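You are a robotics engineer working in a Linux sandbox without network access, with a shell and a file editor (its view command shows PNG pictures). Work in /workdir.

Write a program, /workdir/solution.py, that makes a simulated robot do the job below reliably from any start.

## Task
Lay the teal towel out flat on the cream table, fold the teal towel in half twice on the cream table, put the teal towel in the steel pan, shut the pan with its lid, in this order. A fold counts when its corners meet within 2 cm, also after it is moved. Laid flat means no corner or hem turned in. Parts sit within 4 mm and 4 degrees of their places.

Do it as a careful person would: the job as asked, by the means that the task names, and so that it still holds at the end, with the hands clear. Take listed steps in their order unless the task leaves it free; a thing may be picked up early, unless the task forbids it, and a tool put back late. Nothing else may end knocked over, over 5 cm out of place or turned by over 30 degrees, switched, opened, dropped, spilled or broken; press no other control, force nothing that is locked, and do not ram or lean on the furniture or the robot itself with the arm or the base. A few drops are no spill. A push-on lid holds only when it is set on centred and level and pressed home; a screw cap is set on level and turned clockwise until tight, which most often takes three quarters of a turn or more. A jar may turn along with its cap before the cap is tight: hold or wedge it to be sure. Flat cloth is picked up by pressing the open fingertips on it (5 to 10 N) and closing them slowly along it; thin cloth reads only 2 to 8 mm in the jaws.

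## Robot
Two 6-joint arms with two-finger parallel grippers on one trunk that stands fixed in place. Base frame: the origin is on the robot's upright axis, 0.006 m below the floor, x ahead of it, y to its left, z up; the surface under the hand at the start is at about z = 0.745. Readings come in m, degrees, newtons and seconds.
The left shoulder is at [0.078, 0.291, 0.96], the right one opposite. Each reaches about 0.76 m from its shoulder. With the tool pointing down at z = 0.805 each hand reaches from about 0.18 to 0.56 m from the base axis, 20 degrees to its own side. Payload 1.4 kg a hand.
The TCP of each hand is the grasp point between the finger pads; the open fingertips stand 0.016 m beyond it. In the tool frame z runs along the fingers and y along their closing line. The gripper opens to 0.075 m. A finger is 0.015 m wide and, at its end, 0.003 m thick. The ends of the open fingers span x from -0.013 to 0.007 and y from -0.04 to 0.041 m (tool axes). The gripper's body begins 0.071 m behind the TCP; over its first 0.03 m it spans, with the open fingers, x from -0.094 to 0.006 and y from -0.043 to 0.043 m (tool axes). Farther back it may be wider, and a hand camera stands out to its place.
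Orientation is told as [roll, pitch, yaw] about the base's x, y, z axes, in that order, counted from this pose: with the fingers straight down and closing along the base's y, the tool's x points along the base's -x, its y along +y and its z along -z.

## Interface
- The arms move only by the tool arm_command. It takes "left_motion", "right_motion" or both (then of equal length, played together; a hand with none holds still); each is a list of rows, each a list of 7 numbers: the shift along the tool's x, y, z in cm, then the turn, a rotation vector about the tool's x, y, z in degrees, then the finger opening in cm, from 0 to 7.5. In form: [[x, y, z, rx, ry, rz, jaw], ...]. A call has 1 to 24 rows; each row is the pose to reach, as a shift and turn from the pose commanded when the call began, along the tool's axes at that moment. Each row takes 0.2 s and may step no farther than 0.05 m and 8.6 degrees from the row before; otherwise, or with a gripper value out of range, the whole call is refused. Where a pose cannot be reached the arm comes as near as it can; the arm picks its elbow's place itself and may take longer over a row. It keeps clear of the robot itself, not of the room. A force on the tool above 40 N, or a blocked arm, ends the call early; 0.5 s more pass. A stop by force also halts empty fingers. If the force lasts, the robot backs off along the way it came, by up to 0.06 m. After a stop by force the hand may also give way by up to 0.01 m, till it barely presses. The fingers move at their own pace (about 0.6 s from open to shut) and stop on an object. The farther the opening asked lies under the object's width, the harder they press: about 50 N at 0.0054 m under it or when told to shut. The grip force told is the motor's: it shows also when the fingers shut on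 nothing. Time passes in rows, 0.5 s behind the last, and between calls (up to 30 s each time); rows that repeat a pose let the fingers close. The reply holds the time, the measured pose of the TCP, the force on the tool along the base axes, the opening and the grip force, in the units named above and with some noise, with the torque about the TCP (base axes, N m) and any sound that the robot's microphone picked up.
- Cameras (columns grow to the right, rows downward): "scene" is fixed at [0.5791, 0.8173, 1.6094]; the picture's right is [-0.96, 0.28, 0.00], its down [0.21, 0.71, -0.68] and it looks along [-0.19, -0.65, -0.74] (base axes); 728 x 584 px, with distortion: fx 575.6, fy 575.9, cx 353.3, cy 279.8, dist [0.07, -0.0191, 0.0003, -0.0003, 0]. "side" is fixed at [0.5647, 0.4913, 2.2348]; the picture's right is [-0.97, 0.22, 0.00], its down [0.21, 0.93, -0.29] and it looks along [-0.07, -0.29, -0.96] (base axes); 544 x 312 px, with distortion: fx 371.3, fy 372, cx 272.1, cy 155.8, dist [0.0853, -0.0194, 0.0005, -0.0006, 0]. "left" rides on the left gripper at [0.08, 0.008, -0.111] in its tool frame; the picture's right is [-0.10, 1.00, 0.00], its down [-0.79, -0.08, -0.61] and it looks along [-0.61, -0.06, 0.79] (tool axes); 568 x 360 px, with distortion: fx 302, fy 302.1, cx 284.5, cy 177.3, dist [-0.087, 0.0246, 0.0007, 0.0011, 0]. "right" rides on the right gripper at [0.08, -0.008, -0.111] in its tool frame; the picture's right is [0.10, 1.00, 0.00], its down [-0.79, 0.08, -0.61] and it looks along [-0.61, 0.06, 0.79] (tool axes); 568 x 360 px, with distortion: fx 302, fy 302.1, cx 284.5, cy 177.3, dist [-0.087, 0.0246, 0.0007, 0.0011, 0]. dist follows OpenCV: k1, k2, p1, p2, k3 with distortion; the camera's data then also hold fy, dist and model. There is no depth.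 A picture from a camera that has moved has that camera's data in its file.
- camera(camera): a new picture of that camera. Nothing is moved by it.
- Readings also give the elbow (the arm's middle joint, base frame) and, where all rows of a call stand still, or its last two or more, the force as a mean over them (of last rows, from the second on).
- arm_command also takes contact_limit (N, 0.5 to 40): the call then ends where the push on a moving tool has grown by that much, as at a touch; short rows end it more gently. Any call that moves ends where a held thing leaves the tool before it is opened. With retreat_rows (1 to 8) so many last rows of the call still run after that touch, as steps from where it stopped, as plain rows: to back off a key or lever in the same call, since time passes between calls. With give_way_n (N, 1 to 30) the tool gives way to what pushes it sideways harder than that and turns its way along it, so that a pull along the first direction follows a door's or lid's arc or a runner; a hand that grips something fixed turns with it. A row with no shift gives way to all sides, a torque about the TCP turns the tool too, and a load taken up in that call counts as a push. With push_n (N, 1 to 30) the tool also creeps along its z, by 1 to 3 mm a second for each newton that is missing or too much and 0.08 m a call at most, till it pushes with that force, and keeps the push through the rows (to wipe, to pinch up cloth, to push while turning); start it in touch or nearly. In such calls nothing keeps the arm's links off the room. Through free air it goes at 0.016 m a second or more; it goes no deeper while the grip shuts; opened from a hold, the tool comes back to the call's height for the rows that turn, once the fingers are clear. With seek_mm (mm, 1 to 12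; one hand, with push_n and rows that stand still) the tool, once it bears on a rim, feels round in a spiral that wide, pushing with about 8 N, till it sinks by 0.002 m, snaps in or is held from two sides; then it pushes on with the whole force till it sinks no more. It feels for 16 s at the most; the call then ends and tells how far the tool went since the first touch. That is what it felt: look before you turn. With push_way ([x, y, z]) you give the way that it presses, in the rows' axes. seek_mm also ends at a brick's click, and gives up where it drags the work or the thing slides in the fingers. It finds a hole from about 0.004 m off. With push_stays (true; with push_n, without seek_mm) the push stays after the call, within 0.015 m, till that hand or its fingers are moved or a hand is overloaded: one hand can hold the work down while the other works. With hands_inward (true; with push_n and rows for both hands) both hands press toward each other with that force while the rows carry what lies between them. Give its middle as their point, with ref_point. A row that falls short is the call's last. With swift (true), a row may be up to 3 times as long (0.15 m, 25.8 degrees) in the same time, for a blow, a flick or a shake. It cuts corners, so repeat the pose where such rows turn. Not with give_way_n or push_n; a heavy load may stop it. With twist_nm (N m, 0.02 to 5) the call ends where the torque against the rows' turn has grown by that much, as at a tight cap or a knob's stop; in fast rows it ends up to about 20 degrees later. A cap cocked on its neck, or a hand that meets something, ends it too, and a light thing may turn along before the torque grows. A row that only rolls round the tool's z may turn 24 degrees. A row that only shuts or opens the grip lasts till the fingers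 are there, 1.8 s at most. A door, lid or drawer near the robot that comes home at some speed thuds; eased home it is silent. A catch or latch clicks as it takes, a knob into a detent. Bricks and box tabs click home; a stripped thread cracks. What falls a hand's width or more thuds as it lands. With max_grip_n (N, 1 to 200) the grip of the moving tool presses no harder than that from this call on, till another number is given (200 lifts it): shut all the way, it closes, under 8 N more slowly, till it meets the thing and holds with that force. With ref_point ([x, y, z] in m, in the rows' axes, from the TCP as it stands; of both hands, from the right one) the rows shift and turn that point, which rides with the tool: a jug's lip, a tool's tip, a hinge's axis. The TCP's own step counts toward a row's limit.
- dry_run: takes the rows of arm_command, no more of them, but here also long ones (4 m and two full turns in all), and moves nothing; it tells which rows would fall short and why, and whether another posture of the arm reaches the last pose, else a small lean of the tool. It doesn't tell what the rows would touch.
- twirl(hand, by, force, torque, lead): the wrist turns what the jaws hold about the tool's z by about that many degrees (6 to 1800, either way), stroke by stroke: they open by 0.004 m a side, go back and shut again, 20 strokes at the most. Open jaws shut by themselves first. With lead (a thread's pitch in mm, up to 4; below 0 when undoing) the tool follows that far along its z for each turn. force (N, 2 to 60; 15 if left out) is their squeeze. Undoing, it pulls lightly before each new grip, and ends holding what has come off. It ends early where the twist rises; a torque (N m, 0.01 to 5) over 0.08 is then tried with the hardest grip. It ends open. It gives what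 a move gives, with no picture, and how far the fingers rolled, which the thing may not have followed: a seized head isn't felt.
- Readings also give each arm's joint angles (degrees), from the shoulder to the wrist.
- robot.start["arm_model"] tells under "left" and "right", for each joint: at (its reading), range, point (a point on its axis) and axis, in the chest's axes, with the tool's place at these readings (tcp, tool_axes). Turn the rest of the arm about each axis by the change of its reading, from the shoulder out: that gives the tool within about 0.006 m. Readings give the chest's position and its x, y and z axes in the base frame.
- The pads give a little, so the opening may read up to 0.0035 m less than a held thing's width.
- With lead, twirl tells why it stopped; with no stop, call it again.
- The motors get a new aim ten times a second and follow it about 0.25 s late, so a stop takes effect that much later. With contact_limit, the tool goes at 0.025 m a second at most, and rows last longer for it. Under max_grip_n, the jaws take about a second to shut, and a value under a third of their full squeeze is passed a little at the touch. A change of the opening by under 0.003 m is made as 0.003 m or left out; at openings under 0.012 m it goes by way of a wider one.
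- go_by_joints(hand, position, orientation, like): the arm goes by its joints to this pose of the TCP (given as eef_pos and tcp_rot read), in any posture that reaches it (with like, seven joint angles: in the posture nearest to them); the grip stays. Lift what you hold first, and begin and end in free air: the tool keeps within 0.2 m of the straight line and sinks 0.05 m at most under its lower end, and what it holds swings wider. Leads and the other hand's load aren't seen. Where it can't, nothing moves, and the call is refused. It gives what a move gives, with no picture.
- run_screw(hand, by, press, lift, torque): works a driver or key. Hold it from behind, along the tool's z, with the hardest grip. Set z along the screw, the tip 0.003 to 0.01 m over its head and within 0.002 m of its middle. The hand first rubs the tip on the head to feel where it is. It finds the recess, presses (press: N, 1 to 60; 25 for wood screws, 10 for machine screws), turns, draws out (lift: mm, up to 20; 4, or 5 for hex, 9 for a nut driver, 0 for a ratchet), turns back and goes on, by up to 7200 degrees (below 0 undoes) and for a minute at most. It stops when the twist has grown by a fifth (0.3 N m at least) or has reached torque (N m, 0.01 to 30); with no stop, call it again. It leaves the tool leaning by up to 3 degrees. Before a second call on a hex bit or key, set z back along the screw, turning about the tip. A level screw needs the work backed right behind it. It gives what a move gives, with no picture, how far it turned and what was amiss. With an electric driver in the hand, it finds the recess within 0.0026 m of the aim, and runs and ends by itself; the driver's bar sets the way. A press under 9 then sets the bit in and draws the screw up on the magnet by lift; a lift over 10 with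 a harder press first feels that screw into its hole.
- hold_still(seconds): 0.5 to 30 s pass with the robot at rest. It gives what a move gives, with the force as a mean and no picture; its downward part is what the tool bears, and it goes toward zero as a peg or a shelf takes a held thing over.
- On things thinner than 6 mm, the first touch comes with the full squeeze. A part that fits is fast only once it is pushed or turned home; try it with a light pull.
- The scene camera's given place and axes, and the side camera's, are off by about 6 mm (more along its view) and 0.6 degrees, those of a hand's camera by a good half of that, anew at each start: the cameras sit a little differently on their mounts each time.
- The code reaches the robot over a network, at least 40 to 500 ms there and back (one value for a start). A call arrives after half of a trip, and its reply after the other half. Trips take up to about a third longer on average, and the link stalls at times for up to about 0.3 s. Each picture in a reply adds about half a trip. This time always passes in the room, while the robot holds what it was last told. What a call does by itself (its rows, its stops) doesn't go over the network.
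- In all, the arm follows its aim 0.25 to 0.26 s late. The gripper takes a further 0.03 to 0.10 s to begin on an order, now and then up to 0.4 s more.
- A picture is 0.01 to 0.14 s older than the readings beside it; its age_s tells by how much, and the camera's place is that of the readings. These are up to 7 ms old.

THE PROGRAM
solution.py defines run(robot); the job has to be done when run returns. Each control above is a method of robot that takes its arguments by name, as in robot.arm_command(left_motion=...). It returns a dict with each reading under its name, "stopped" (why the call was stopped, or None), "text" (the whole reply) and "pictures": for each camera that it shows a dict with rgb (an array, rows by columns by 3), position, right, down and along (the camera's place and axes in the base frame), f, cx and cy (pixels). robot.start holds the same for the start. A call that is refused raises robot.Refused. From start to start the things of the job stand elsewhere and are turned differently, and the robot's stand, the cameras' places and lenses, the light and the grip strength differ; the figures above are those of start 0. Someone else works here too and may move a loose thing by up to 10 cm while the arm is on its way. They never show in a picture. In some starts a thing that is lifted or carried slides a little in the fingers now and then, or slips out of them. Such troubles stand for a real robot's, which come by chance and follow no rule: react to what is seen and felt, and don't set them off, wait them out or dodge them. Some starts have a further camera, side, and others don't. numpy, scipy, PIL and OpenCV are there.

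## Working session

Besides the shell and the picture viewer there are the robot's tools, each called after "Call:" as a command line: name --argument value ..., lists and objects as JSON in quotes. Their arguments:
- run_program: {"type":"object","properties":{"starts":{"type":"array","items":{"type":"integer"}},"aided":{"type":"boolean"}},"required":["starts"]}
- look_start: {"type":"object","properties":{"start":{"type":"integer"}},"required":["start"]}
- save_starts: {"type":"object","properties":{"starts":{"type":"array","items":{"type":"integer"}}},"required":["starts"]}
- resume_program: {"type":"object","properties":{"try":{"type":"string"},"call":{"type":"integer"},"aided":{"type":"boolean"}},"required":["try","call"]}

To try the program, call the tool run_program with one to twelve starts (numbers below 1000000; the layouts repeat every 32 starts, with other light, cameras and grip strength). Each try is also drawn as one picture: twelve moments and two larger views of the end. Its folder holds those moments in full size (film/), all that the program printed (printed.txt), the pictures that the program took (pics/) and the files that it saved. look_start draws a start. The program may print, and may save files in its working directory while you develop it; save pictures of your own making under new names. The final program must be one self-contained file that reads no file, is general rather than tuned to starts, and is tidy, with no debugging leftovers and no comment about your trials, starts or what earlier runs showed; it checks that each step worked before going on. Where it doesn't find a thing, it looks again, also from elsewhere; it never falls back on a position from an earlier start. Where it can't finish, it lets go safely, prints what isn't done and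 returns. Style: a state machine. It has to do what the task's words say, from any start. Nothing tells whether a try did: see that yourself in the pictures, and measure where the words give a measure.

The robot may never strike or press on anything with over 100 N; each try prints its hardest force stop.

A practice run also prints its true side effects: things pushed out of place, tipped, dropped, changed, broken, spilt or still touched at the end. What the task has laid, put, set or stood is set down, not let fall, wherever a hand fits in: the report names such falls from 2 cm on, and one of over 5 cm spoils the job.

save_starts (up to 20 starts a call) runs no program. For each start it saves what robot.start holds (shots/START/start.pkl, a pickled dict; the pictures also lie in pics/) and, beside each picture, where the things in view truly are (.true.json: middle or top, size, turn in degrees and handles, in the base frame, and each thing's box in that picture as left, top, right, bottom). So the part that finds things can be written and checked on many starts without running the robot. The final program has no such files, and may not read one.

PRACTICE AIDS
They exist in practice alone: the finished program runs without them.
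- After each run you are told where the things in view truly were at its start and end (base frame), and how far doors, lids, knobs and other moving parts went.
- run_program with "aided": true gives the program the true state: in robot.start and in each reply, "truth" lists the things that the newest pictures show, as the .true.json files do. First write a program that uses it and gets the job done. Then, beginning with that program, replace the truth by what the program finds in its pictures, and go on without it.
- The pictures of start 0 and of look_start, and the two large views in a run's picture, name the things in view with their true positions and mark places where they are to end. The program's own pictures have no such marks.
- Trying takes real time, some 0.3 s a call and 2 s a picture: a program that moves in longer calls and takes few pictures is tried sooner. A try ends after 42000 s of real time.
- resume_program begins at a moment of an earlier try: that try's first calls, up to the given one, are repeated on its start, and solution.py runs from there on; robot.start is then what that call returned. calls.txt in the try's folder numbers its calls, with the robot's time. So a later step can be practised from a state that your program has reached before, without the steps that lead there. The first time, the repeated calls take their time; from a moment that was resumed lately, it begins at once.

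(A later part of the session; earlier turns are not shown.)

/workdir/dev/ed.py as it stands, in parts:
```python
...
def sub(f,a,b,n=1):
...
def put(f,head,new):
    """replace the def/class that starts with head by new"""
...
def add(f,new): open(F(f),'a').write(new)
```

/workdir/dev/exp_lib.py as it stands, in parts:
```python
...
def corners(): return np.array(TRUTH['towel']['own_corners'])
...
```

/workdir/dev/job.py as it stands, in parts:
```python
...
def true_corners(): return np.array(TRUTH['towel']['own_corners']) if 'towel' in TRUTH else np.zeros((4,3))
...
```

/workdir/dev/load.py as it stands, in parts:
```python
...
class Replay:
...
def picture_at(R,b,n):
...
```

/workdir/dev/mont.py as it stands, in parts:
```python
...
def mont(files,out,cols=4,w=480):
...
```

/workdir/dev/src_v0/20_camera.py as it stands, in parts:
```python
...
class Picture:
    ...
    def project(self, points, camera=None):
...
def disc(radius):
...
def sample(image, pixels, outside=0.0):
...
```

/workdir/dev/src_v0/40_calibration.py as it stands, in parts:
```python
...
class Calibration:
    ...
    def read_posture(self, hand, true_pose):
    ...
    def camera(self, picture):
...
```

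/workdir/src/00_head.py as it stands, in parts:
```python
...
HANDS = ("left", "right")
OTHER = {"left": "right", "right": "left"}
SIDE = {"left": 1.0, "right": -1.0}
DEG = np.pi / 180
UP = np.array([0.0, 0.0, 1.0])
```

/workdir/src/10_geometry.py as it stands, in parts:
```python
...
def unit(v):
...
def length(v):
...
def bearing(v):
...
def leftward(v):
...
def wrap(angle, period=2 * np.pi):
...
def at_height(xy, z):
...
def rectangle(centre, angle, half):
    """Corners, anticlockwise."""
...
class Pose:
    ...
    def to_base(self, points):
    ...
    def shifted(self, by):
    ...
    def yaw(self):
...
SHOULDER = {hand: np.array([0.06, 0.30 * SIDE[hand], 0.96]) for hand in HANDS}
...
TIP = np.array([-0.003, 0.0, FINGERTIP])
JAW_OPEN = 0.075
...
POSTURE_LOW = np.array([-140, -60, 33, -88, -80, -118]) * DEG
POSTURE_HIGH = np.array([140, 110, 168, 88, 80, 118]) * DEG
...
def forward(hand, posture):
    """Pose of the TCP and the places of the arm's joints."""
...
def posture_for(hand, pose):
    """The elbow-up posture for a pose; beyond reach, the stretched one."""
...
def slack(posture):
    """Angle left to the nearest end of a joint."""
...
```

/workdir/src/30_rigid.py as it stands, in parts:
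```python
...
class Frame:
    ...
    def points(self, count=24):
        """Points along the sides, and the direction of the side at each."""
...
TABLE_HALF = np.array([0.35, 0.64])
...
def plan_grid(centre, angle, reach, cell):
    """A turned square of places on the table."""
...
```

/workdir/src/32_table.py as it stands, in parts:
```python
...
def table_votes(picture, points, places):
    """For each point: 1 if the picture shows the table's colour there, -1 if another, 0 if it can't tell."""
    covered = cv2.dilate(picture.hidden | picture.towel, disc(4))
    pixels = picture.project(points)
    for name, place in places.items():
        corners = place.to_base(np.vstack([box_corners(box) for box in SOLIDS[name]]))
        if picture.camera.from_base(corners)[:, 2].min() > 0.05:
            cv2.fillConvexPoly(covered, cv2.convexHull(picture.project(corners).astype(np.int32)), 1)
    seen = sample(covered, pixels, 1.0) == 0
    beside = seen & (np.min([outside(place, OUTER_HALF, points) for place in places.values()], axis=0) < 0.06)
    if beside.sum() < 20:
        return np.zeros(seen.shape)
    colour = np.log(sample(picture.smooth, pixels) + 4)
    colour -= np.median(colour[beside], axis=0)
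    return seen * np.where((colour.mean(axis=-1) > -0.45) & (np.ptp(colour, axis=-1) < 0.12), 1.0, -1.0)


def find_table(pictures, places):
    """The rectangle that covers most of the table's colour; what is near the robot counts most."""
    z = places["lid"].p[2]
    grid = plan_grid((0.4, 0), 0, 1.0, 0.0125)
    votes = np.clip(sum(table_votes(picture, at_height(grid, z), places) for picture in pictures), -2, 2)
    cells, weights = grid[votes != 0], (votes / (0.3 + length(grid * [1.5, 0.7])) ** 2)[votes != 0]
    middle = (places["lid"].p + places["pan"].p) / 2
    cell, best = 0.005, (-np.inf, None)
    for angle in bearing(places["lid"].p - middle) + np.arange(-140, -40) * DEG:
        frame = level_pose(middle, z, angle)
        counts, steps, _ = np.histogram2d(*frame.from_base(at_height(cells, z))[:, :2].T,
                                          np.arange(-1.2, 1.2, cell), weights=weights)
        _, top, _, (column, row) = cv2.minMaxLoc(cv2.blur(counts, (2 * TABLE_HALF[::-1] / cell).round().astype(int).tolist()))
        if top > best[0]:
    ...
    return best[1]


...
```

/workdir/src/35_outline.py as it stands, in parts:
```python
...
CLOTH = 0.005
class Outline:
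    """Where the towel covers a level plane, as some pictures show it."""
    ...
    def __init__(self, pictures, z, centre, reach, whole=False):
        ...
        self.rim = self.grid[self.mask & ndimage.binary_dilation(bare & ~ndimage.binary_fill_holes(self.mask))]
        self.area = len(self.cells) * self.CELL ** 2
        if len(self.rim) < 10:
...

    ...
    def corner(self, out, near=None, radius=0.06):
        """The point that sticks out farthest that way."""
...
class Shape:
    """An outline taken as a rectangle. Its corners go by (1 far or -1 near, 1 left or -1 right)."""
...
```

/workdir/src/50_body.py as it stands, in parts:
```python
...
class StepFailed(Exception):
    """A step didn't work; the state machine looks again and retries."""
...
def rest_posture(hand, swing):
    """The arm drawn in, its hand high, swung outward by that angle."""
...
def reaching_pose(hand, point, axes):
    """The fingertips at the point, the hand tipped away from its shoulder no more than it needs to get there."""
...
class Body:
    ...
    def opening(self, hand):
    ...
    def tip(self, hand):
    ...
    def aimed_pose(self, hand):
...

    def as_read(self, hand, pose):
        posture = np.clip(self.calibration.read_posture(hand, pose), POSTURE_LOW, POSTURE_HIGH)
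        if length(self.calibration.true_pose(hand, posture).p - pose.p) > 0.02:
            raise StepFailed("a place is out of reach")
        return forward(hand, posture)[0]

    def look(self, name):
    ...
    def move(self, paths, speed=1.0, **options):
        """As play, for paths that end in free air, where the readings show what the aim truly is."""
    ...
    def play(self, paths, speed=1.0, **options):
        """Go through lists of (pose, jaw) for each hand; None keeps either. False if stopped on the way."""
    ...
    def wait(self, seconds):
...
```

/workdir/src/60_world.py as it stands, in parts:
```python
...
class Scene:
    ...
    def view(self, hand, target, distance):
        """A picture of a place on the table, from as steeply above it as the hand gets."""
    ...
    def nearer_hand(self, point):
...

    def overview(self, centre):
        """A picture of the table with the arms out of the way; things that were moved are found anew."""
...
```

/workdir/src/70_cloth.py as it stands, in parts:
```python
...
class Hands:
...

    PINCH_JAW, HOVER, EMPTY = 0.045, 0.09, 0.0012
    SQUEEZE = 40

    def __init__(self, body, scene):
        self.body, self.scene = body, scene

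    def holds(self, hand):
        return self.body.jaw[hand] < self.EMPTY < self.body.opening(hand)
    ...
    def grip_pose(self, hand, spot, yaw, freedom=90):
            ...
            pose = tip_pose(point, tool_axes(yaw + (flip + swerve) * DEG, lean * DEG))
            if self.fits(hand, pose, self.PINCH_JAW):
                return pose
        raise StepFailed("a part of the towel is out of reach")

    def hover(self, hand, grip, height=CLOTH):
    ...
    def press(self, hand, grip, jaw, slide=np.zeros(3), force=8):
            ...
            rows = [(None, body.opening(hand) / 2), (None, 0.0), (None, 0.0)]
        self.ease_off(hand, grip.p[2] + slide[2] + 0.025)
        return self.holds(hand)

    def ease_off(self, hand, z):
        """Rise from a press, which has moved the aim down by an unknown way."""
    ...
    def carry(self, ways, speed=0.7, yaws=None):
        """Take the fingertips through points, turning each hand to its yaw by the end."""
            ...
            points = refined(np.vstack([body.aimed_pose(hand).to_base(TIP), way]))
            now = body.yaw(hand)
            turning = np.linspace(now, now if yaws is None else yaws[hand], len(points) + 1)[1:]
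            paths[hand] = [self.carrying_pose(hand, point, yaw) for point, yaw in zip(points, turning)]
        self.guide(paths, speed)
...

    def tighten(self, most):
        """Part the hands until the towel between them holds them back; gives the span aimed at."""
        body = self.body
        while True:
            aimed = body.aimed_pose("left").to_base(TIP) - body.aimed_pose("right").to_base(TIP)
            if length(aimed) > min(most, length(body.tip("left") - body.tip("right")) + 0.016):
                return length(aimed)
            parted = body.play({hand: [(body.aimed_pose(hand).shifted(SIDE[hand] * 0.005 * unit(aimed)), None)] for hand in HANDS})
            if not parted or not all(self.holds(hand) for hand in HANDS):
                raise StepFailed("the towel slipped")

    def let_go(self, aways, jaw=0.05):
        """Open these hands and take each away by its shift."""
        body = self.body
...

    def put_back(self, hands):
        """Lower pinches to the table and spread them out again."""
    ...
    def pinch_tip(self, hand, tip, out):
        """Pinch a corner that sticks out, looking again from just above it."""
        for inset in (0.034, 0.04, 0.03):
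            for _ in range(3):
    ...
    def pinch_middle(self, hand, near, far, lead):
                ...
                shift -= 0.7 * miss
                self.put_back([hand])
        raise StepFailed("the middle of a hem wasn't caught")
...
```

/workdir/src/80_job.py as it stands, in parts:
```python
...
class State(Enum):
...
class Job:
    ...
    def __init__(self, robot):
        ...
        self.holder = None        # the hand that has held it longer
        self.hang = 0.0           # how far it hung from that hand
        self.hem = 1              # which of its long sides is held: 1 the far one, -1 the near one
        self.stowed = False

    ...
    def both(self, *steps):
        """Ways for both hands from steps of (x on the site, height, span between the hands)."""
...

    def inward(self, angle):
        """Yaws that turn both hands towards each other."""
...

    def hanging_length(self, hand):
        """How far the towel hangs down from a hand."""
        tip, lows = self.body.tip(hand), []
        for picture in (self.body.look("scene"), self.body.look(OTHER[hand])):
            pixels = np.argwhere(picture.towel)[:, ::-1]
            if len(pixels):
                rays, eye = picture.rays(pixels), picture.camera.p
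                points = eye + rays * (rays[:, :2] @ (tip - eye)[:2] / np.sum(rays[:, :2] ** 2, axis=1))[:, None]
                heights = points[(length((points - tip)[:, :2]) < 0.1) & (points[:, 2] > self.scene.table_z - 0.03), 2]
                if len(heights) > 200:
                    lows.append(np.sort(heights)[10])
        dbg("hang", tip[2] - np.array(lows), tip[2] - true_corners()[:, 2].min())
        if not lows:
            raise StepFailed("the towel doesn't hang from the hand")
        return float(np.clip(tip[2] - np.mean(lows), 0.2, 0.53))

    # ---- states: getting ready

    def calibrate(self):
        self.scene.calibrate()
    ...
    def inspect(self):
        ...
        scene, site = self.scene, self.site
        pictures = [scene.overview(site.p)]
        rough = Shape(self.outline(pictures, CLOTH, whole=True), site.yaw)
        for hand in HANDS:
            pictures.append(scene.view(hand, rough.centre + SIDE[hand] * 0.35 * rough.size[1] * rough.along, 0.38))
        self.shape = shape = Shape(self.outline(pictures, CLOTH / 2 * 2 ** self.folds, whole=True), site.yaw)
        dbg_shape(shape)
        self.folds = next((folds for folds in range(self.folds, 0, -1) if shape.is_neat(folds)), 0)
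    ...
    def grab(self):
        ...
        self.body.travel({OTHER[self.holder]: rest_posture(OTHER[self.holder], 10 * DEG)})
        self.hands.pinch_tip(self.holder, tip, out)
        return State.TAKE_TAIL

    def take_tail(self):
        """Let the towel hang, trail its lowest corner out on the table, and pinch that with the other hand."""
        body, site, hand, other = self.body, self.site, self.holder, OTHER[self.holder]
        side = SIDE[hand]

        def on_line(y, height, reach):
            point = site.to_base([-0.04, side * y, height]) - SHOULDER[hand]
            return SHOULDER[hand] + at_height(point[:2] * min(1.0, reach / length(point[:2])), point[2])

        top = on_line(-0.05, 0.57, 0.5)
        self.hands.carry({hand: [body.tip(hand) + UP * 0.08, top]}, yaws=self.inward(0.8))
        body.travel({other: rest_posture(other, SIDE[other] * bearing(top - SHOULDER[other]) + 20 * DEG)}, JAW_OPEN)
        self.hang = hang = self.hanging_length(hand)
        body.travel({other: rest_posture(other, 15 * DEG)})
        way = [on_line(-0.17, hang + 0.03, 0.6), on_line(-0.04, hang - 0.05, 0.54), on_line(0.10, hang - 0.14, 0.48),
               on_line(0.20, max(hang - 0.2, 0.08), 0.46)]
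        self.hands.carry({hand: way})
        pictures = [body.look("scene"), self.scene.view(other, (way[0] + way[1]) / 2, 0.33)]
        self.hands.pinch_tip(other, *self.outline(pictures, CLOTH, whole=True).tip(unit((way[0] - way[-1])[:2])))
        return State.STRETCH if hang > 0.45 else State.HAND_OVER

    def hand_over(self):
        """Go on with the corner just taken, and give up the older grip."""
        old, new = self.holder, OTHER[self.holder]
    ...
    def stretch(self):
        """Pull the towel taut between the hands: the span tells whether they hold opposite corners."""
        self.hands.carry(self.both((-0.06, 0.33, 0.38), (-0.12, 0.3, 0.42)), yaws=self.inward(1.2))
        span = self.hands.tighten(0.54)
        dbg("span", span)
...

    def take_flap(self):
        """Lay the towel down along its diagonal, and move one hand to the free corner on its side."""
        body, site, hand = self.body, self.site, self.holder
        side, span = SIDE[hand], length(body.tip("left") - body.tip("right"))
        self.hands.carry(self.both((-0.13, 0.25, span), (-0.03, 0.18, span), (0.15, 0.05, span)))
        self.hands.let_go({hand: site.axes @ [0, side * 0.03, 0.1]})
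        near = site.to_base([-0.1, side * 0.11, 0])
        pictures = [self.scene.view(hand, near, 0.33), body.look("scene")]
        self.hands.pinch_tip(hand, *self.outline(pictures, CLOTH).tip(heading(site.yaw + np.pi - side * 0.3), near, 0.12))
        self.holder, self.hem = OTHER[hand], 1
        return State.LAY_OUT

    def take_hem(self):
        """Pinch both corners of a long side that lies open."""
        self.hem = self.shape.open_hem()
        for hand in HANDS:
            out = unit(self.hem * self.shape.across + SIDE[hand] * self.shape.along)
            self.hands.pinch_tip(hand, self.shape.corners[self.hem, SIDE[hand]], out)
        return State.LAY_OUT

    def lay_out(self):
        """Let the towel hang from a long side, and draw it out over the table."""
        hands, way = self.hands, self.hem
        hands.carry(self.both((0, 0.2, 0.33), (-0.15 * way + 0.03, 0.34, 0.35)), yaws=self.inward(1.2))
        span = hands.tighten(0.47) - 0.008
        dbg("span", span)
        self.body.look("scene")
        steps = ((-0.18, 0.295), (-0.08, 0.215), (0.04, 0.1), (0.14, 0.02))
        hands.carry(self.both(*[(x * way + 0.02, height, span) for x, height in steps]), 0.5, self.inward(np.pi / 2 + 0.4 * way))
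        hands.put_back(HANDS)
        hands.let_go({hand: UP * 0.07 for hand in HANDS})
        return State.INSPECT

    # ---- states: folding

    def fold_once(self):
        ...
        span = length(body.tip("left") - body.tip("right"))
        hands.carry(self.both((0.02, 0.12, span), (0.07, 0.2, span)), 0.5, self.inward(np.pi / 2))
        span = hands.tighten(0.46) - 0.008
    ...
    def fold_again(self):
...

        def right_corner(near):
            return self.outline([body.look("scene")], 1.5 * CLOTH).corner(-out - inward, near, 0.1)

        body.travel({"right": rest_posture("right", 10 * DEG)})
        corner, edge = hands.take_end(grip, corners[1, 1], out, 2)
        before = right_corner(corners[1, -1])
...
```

View /workdir/dev/t.png

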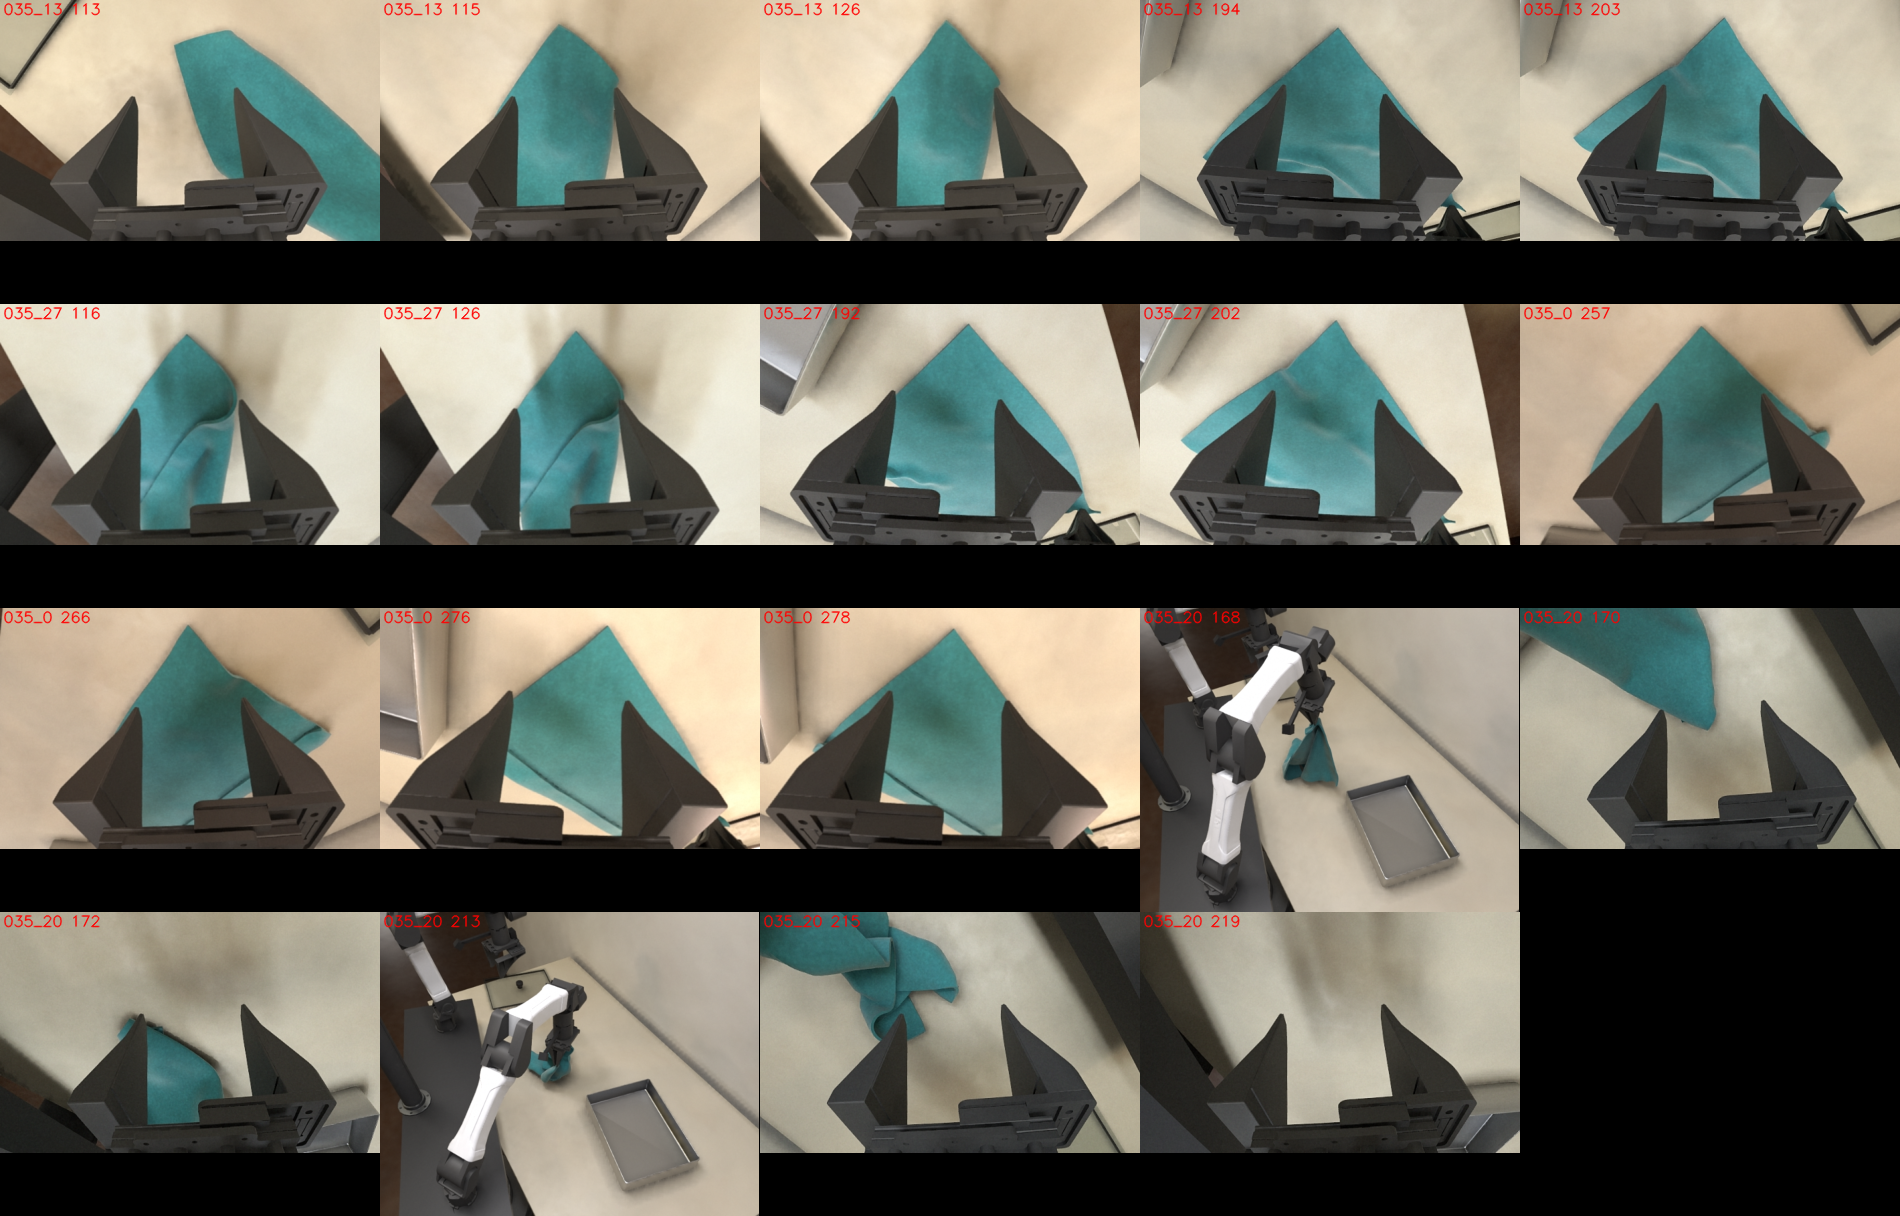

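```bash
cd /workdir && cat >> dev/load.py <<'E'
import io,zlib,os,re
def snaps(run):
    out={}
    with open(f'/workdir/runs/{run}/snaps.pkl','rb') as f:
        while True:
            try:n,b=pickle.load(f);out[n]=b
            except EOFError:return out
class _U(pickle.Unpickler):
    def persistent_load(s,k): return s.R if k=='ROBOT' else globals()[k]
def job_at(run,n,R=None):
    S=snaps(run);k=max(x for x in S if x<=n);u=_U(io.BytesIO(zlib.decompress(S[k])));u.R=R or Replay(run);u.R.n=k;return u.load(),u.R
def runs(k): return [os.path.basename(d) for d in sorted(glob.glob(f'/workdir/runs/{k}_*'))]
def logs(run,word): return [int(m.group(1)) for m in re.finditer(r'^ *(\d+) (?:t\d+ )?'+word,open(f'/workdir/runs/{run}/log.txt').read(),re.M)]
def pics(R,b,lo,hi): return [picture_at(R,b,n) for n in range(lo,hi+1) if R.c[n][0]=='camera']
dbg=dbg_lid=dbg_shape=dbg_end=lambda *a:None
E
cat > dev/t9.py <<'E'
exec(open('/workdir/dev/load.py').read())
ims=[]
for run in sum([runs(k) for k in sys.argv[1:]],[]):
    n=sorted(snaps(run))[1];J,R=job_at(run,n);P=pics(R,J.body,3,n);sc=J.scene;T=R.truth['table']
    grid=plan_grid((0.4,0),0,1.0,.0125);v=np.clip(sum(table_votes(p,at_height(grid,sc.table_z),sc.places) for p in P),-2,2)
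    t=find_table(P,sc.places);print(run,((t.p-T['top'])*1000).round(),round(wrap(t.yaw/DEG-T['yaw']-90,180),1))
    im=cv2.resize(np.dstack([128+60*v]*3).astype(np.uint8),None,fx=2,fy=2,interpolation=0);Q=lambda p:((p-grid[0,0])/.00625).astype(np.int32)
    cv2.polylines(im,[Q(rectangle(T['top'],T['yaw']*DEG,(.64,.35)))],True,(0,200,0));cv2.polylines(im,[Q(rectangle(t.p,t.yaw,TABLE_HALF))],True,(0,0,255));ims.append((run,im))
mont(ims,'/workdir/dev/t.png',6,260)
E
python3 dev/t9.py 035
cat > dev/t10.py <<'E'
exec(open('/workdir/dev/load.py').read())
ims=[];E=[]
for run in runs('035'):
    R=Replay(run)
    for n in logs(run,'hang'):
        J,_=job_at(run,n,R);P=pics(R,J.body,n-1,n);tip=J.body.tip(J.holder);c=np.array(R.truth['towel']['own_corners']);low=c[c[:,2].argmin()]
        g=plan_grid(tip,0,.15,.01).reshape(-1,2);dz=np.arange(0,.57,.005);V=np.array([at_height(g,tip[2]-d) for d in dz])
        teal=np.array([sample(cv2.dilate(p.towel,disc(2)),p.project(V))>.5 for p in P]);hid=np.array([sample(p.hidden,p.project(V),1.)>0 for p in P])
        a=dz[teal.all(0).any(1)].max(initial=0);b=dz[(teal.any(0)&(teal|hid).all(0)&(length(g-tip[:2])<.04)).any(1)].max(initial=0)
        e=max(a,b)-(tip-low)[2];E.append(e)
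        if abs(e)>.03:
            print(run,n,(tip-low).round(3),a,b)
            for p in P:
                im=p.rgb[...,::-1].copy();cv2.circle(im,p.project(low).astype(int).tolist(),6,(0,0,255),2);ims.append((f'{run} {n}',im))
print(np.round(E,3))
if ims:mont(ims,'/workdir/dev/t2.png',6,300)
E
python3 dev/t10.py
```

```text
035_start0 [-12.  -7.   1.] -0.2
035_start13 [49. 14.  0.] 7.8
035_start20 [37. 18. -2.] -10.5
035_start23 [46. 14.  2.] -0.6
035_start27 [-10.  -2.  -1.] 0.0
035_start5 [ 28. -18.   1.] 4.8
035_start0 75 [-0.037  0.062  0.377] 0.28500000000000003 0.34
035_start0 192 [-0.005 -0.064  0.483] 0.5650000000000001 0.535
035_start13 75 [-0.008  0.076  0.342] 0.455 0.355
035_start20 209 [ 0.01  -0.022  0.327] 0.34500000000000003 0.38
035_start20 273 [0.017 0.031 0.384] 0.42 0.51
035_start23 74 [-0.061  0.017  0.356] 0.32 0.39
035_start23 122 [0.018 0.103 0.456] 0.465 0.545
035_start27 109 [-0.073 -0.032  0.51 ] 0.5650000000000001 0.52
035_start5 111 [ 0.004 -0.06   0.329] 0.28500000000000003 0.385
035_start5 159 [-0.012 -0.068  0.453] 0.355 0.495
[-0.037 -0.001 -0.022  0.082  0.113  0.002  0.004  0.006 -0.003 -0.014  0.053 -0.023  0.126  0.013  0.034  0.016  0.089 -0.012  0.055  0.056 -0.027  0.042 -0.009 -0.018 -0.01 ]
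```

View /workdir/dev/t.png

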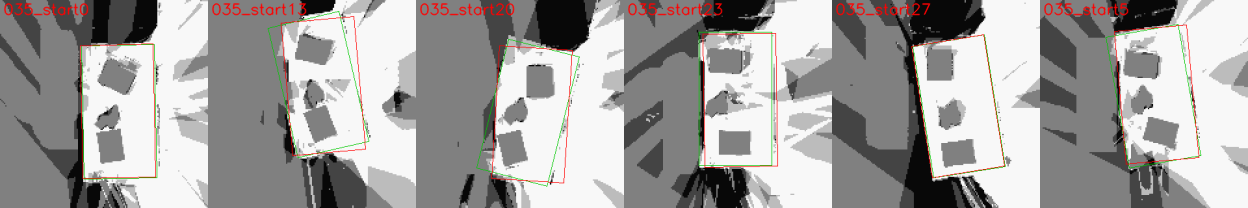

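View /workdir/dev/t2.png

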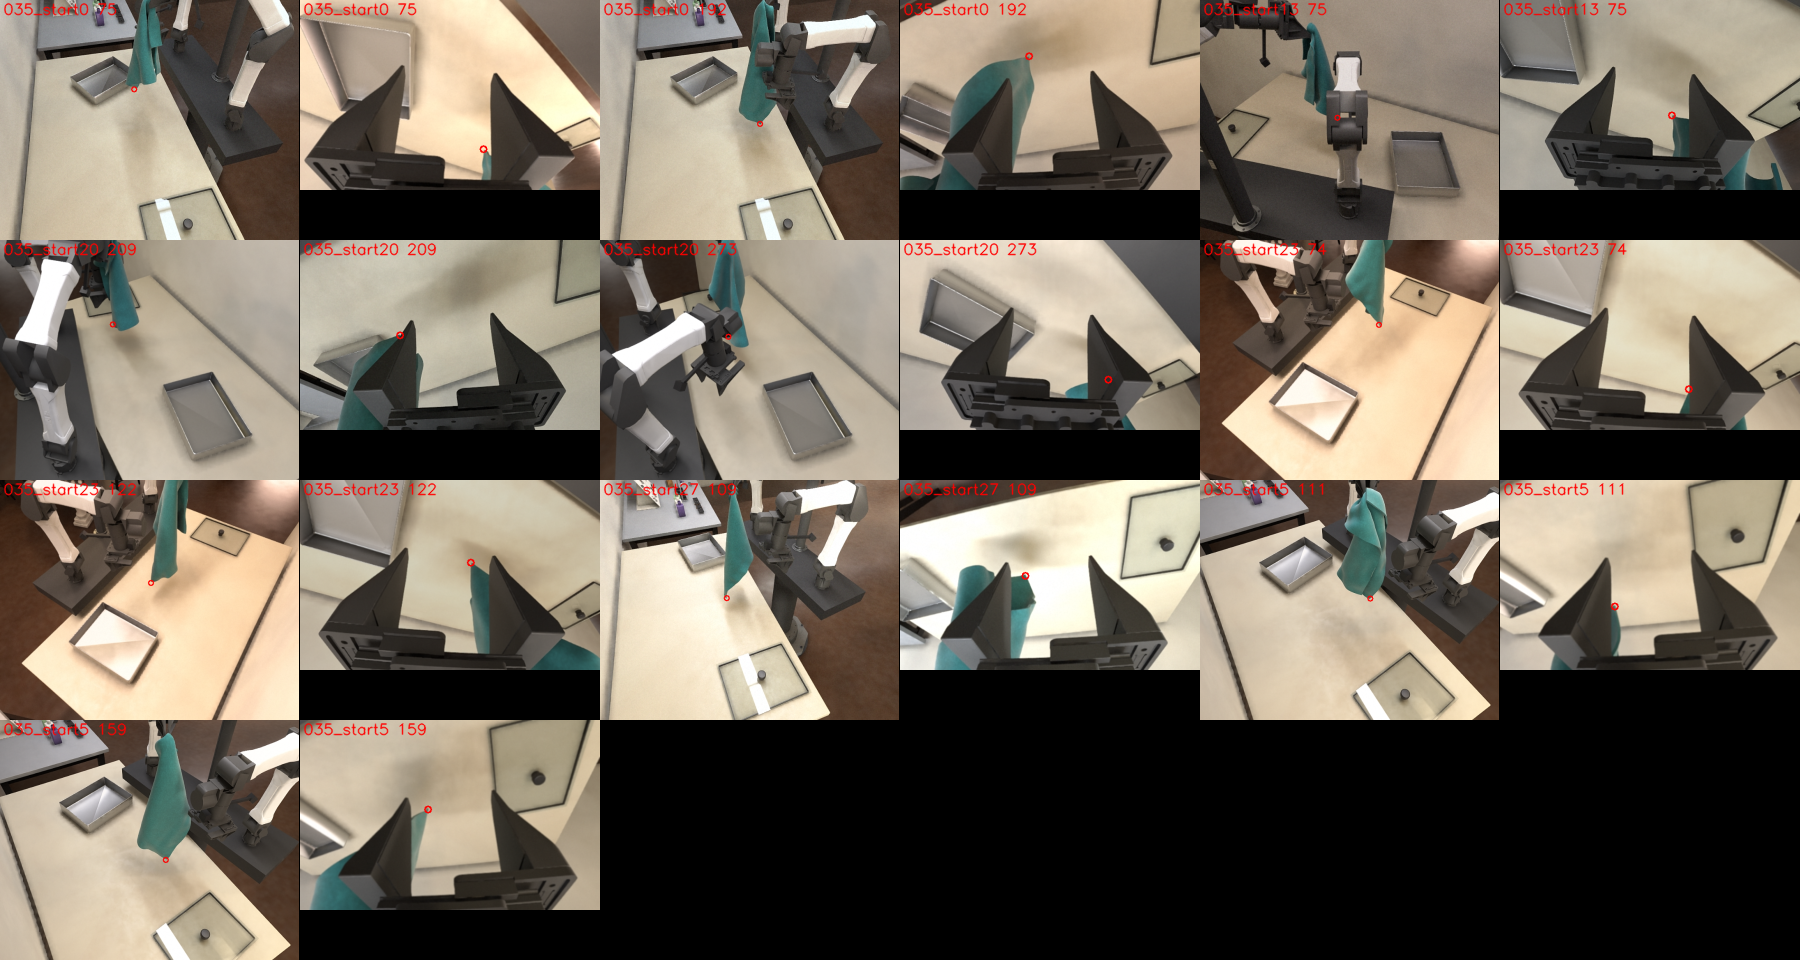

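```bash
cd /workdir && python3 - <<'E'
exec(open('/workdir/dev/ed.py').read())
sub(32,'> -0.45)','> -0.7)')
sub(32,'''    """The rectangle that covers most of the table's colour; what is near the robot counts most."""''','''    """The rectangle that covers most of the table's colour; far off, where a wall may look alike, it counts little."""''')
sub(32,'''    cells, weights = grid[votes != 0], (votes / (0.3 + length(grid * [1.5, 0.7])) ** 2)[votes != 0]
    middle = (places["lid"].p + places["pan"].p) / 2
''','''    middle = (places["lid"].p + places["pan"].p) / 2
    behind = (grid - middle[:2]) @ leftward(unit(places["pan"].p - middle)) > 0.1
    cells, weights = grid[votes != 0], (votes * np.where(behind & (votes > 0), 0.02, 1))[votes != 0]
''')
put(50,'def as_read','''
    def as_read(self, hand, pose):
        if slack(posture_for(hand, pose)) < 0:
            pose = reaching_pose(hand, pose.to_base(TIP), pose.axes)
        return forward(hand, np.clip(self.calibration.read_posture(hand, pose), POSTURE_LOW, POSTURE_HIGH))[0]
''')
sub(35,'''        self.area = len''','''        self.cut_off = self.grid[self.mask & ndimage.binary_dilation(~teal & ~bare, iterations=2)]
        self.area = len''')
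add(35,'''

def hem_contrast(picture, z, start, end):
    """How clearly a hem that lies on other cloth shows, roughly along this line."""
    cloth = np.where(cv2.erode(picture.towel, disc(2)) > 0, picture.grey, np.float32(np.nan))
    share, across = np.linspace(0, 1, 50)[:, None, None], leftward(unit(end - start))
    best = 0.0
    for slant in np.arange(-0.03, 0.031, 0.002):
        aside = np.arange(-0.04, 0.04, 0.001)[:, None] + slant * (share - 0.5)
        strip = sample(cloth, picture.project(at_height(start + share * (end - start) + aside * across, z)), np.nan)
        dips = np.nan_to_num(np.clip(strip[:, :-6] + strip[:, 6:] - 2 * strip[:, 3:-3], -0.25, 0.25))
        best = max(best, dips.mean(axis=0).max())
    return best
''')
sub(60,'''    def overview(self, centre):''','''    def survey(self, pictures, height, centre):
        """The towel's outline, with further looks at the parts that these pictures don't show."""
        for _ in range(4):
            outline = Outline(pictures, self.table_z + height, centre, 0.65, whole=True)
            if len(outline.cut_off) < 12:
                break
            spot = outline.cut_off[length(outline.cut_off - outline.cells.mean(axis=0)).argmax()]
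            pictures = pictures + [self.view(self.nearer_hand(spot), spot, 0.38)]
        return outline

    def overview(self, centre):''')
sub(70,'''        self.body, self.scene = body, scene
''','''        self.body, self.scene = body, scene
        self.corner_yaw = dict.fromkeys(HANDS, np.pi)  # each hand's yaw, from the way in which its corner points
''')
sub(70,'(0.034, 0.04, 0.03)','(0.04, 0.045, 0.037)')
sub(70,'''self.PINCH_JAW):
                return
        raise StepFailed("the fingers didn't get hold of a corner")''','''self.PINCH_JAW):
                self.corner_yaw[hand] = self.body.yaw(hand) - bearing(out)
                return
        raise StepFailed("the fingers didn't get hold of a corner")''')
sub(70,'''        self.ease_off(hand, grip.p[2] + slide[2] + 0.025)
        return self.holds(hand)''','''        self.ease_off(hand, grip.p[2] + slide[2] + 0.025)
        return body.opening(hand) > self.FIRM''')
sub(70,'''    PINCH_JAW, HOVER, EMPTY = 0.045, 0.09, 0.0012
    SQUEEZE = 40
''','''    PINCH_JAW, HOVER, SQUEEZE = 0.045, 0.09, 40
    EMPTY, FIRM = 0.0012, 0.0022
''')
sub(70,'''            now = body.yaw(hand)
            turning = np.linspace(now, now if yaws is None else yaws[hand], len(points) + 1)[1:]
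''','''            radial = bearing(points[[0, -1]] - SHOULDER[hand])
            ends = np.array([body.yaw(hand), body.yaw(hand) if yaws is None else yaws[hand]])
            turning = np.linspace(*(radial + wrap(ends - radial)), len(points) + 1)[1:]
''')
put(70,'def tighten','''
    def tighten(self, most):
        """Part the hands until the towel between them holds them back; gives the span that keeps it just taut."""
        body = self.body
        while True:
            aimed = body.aimed_pose("left").to_base(TIP) - body.aimed_pose("right").to_base(TIP)
            span = length(body.tip("left") - body.tip("right"))
            if length(aimed) > min(most, span + 0.02):
                return span + 0.008
            parted = body.play({hand: [(body.aimed_pose(hand).shifted(SIDE[hand] * 0.007 * unit(aimed)), None)] for hand in HANDS})
            if not parted or not all(self.holds(hand) for hand in HANDS):
                raise StepFailed("the towel slipped")
''')
put(70,'def put_back','''
    def put_down(self, strokes):
        """Lower pinches to the table, and open the fingers on the cloth while each hand makes its stroke."""
        body, jaw, paths = self.body, self.PINCH_JAW, {}
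        for hand, stroke in strokes.items():
            pose = body.aimed_pose(hand)
            sunk = self.scene.table_z - 0.003 - pose.to_base(TIP)[2]
            paths[hand] = [(pose.shifted(at_height(share * stroke, sunk)), min(jaw, 1.5 * share * jaw))
                           for share in np.linspace(0, 1, 7)]
        body.play(paths, 0.4)
        body.move({hand: [(path[-1][0].shifted(UP * 0.04), jaw)] for hand, path in paths.items()}, 0.4)
''')
sub(70,'self.put_back([hand])','self.put_down({hand: np.zeros(2)})')
sub(80,'''        self.hang = 0.0           # how far it hung from that hand
''','''        self.hang = 0.0           # how far it hung from that hand
        self.tails = 0            # how many lowest corners were taken since it was picked up
''')
put(80,'def inward','''
    def pointing(self, degrees):
        """Yaws that make held corners point outward, by that angle from straight ahead."""
        return {hand: self.site.yaw + SIDE[hand] * degrees * DEG + self.hands.corner_yaw[hand] for hand in HANDS}
''')
put(80,'def hanging_length','''
    def hanging_length(self, hand):
        """How far the towel hangs down from a hand."""
        tip, lengths, weights = self.body.tip(hand), [], []
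        for name in ("scene", OTHER[hand]):
            picture = self.body.look(name)
            pixels = np.vstack([np.argwhere(picture.towel)[:, ::-1], [0, 0]])
            rays, eye = picture.rays(pixels), picture.camera.p
            offsets = eye - tip + rays * (rays[:, :2] @ (tip - eye)[:2] / np.sum(rays[:, :2] ** 2, axis=1))[:, None]
            drops = np.where((length(offsets[:, :2]) < 0.1) & (offsets[:, 2] > -0.6), -offsets[:, 2], 0)
            if np.sum(drops > 0) > 200:
                lowest = np.argsort(drops)[-10]
                lengths.append(drops[lowest])
                weights.append(1.02 - sample(cv2.dilate(picture.hidden, disc(4)), pixels[[lowest]])[0])
        dbg("hang", np.array(lengths), np.array(weights), tip - true_corners()[true_corners()[:, 2].argmin()])
        if not lengths:
            raise StepFailed("the towel doesn't hang from the hand")
        return np.clip(np.average(lengths, weights=weights), 0.25, 0.51)
''')
sub(80,'''        pictures = [scene.overview(site.p)]
        rough = Shape(self.outline(pictures, CLOTH, whole=True), site.yaw)
        for hand in HANDS:
            pictures.append(scene.view(hand, rough.centre + SIDE[hand] * 0.35 * rough.size[1] * rough.along, 0.38))
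        self.shape = shape = Shape(self.outline(pictures, CLOTH / 2 * 2 ** self.folds, whole=True), site.yaw)
''','''        pictures = [scene.overview(site.p)]
        pictures += [scene.view(hand, site.to_base([-0.03, SIDE[hand] * 0.14, 0]), 0.4) for hand in HANDS]
        self.shape = shape = Shape(scene.survey(pictures, CLOTH / 2 * 2 ** self.folds, site.p), site.yaw)
''')
sub(80,'''        self.hands.pinch_tip(self.holder, tip, out)
''','''        self.hands.pinch_tip(self.holder, tip, out)
        self.tails = 0
''')
put(80,'def take_tail','''
    def take_tail(self):
        """Let the towel hang, trail its lowest corner out on the table, and pinch that with the other hand."""
        body, site, hand, other = self.body, self.site, self.holder, OTHER[self.holder]
        side, shoulder = SIDE[hand], SHOULDER[hand][:2]
        homeward = np.clip(-side * site.p[1] - 0.03, 0, 0.12)
        start, end = site.to_base([[-0.04, side * (y + homeward), 0] for y in (-0.17, 0.2)])[:, :2]
        start = shoulder + (start - shoulder) * min(1.0, 0.6 / length(start - shoulder))
        way, middle = unit(end - start), 0.65 * start + 0.35 * end
        self.hands.carry({hand: [body.tip(hand) + UP * 0.05] + [at_height(middle, site.p[2] + z) for z in (0.36, 0.57)]},
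                         0.5, self.pointing(135))
        body.travel({other: rest_posture(other, SIDE[other] * bearing(middle - SHOULDER[other][:2]) + 10 * DEG)}, JAW_OPEN)
        body.wait(1.0)
        self.hang = self.hanging_length(hand)
        body.travel({other: rest_posture(other, 15 * DEG)})
        travel = np.linspace(0, length(end - start), 4)
        heights = np.sqrt(np.maximum((self.hang + np.array([0.04, -0.03, -0.035, -0.035])) ** 2 - travel ** 2, 0.12 ** 2))
        self.hands.carry({hand: np.column_stack([start + travel[:, None] * way, site.p[2] + heights])}, 0.6)
        outline = self.outline([self.scene.view(other, start + 0.08 * way, 0.33)], CLOTH, whole=True)
        self.hands.pinch_tip(other, *outline.tip(-way))
        self.tails += 1
        return State.STRETCH if self.hang > 0.45 or self.tails > 1 else State.HAND_OVER
''')
sub(80,'yaws=self.inward(0.8))\n        self.hands.let_go','yaws=self.pointing(135))\n        self.hands.let_go')
sub(80,'''self.both((-0.06, 0.33, 0.38), (-0.12, 0.3, 0.42)), yaws=self.inward(1.2))
        span = self.hands.tighten(0.54)''','''self.both((-0.06, 0.28, 0.3), (-0.11, 0.3, 0.36)), yaws=self.pointing(110))
        span = self.hands.tighten(0.55)''')
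put(80,'def take_flap','''
    def take_flap(self):
        """Lay the towel down along its diagonal, and move one hand to the corner of the half that lies on top."""
        body, site = self.body, self.site
        span = length(body.tip("left") - body.tip("right"))
        self.hands.carry(self.both((-0.13, 0.25, span), (-0.03, 0.18, span), (0.14, 0.04, span)))
        pictures = [body.look(name) for name in HANDS + ("scene",)]
        outline, ends = self.outline(pictures, CLOTH), {hand: body.tip(hand)[:2] for hand in HANDS}
        along = unit(ends["left"] - ends["right"])
        outs = {hand: unit(leftward(along) + SIDE[hand] * 0.25 * along) for hand in HANDS}
        tips = {hand: outline.corner(outs[hand], ends[hand] + 0.22 * leftward(along) - SIDE[hand] * 0.11 * along, 0.12)
                for hand in HANDS}

        def contrast(hand):
            way = unit(ends[OTHER[hand]] - SIDE[hand] * 0.03 * along - tips[hand])
            return sum(hem_contrast(p, site.p[2] + 1.5 * CLOTH, tips[hand] + 0.14 * way, tips[hand] + 0.24 * way) for p in pictures)

        hand = max(HANDS, key=contrast)
        dbg("contrast", np.array([contrast(h) for h in HANDS], float))
        self.hands.let_go({hand: site.axes @ [0, SIDE[hand] * 0.03, 0.1]})
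        self.hands.pinch_tip(hand, tips[hand], outs[hand])
        self.hem = -1
        return State.LAY_OUT
''')
put(80,'def lay_out','''
    def lay_out(self):
        """Let the towel hang from a long side, draw it out over the table, and smooth the held corners."""
        hands, hem = self.hands, self.hem
        hands.carry(self.both((0, 0.2, 0.31), (0.03 - 0.14 * hem, 0.34, 0.33)), 0.6, self.pointing(90 - 45 * hem))
        span = hands.tighten(0.47)
        dbg("span", span)
        self.body.look("scene")
        steps = ((-0.18, 0.29), (-0.08, 0.21), (0.05, 0.1), (0.15, 0.02))
        hands.carry(self.both(*[(0.035 + x * hem, height, span) for x, height in steps]), 0.5)
        hands.put_down({hand: (self.site.axes @ [hem * 0.03, SIDE[hand] * 0.025, 0])[:2] for hand in HANDS})
        hands.carry({hand: [self.body.tip(hand) + UP * 0.07] for hand in HANDS})
        return State.INSPECT
''')
sub(80,'0.5, self.inward(np.pi / 2))','0.5,\n                    {hand: self.site.yaw - SIDE[hand] * np.pi / 2 for hand in HANDS})')
sub(80,'''        def right_corner(near):
            return self.outline([body.look("scene")], 1.5 * CLOTH).corner(-out - inward, near, 0.1)

        body.travel({"right": rest_posture("right", 10 * DEG)})
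''','''        def right_corner(near):
            return self.outline([body.look("right")], 1.5 * CLOTH).corner(-out - inward, near, 0.1)

        self.scene.view("right", corners[1, -1] + 0.03 * out, 0.3)
''')
E
python3 dev/t9.py 035; grep -E "miss|FAILED" runs/035_start27/log.txt; cat > dev/t11.py <<'E'
exec(open('/workdir/dev/load.py').read())
for run in runs('035'):
    R=Replay(run)
    for n in logs(run,'TAKE_FLAP'):
        J,_=job_at(run,n,R);P=pics(R,J.body,n+1,n+6);c=np.array(R.truth['towel']['own_corners'])[:,:2];c=c[np.argsort(-c[:,1])]
        print(run,n,[[round(float(hem_contrast(p,J.site.p[2]+.0075,a+.14*unit(b-a),a+.24*unit(b-a))),2) for p in P] for a,b in((c[1],c[3]),(c[2],c[0]))],J.holder)
E
python3 dev/t11.py; python3 dev/show.py 6 315 035_27:312-381:lrsz
```

```text
035_start0 [-12. -17.   1.] -0.2
035_start13 [-48.  -3.   0.] -5.2
035_start20 [21. -8. -2.] -5.5
035_start23 [41. 16.  2.] 0.4
035_start27 [-12.  13.  -1.] 0.0
035_start5 [ 19. -11.   1.] 5.8
     328 miss left 0.0026 [0.0072, 0.0025]
     339 miss right 0.0136 [0.0038, -0.0001]
     352 miss right 0.0111 [0.0085, -0.0005]
     367 miss right 0.012 [0.01, -0.0035]
     379 miss right 0.0155 [0.0175, 0.0018]
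   FAILED at 381 pinch_middle:1298 < fold_once:1704
035_start0 132 [[0.01, 0.0], [0.11, 0.04]] right
035_start0 220 [[0.01, 0.0], [0.21, 0.16]] right
035_start13 146 [[0.01, 0.0], [0.0, 0.01]] right
035_start20 325 [[0.1, 0.05], [0.02, 0.0]] right
035_start23 151 [[0.2, 0.01], [0.02, 0.0]] left
035_start27 146 [[0.01, 0.0], [0.16, 0.04]] right
035_start5 225 [[0.01, 0.01], [0.24, 0.14]] left
035_start5 308 [[0.01, 0.01], [0.2, 0.11]] left
```

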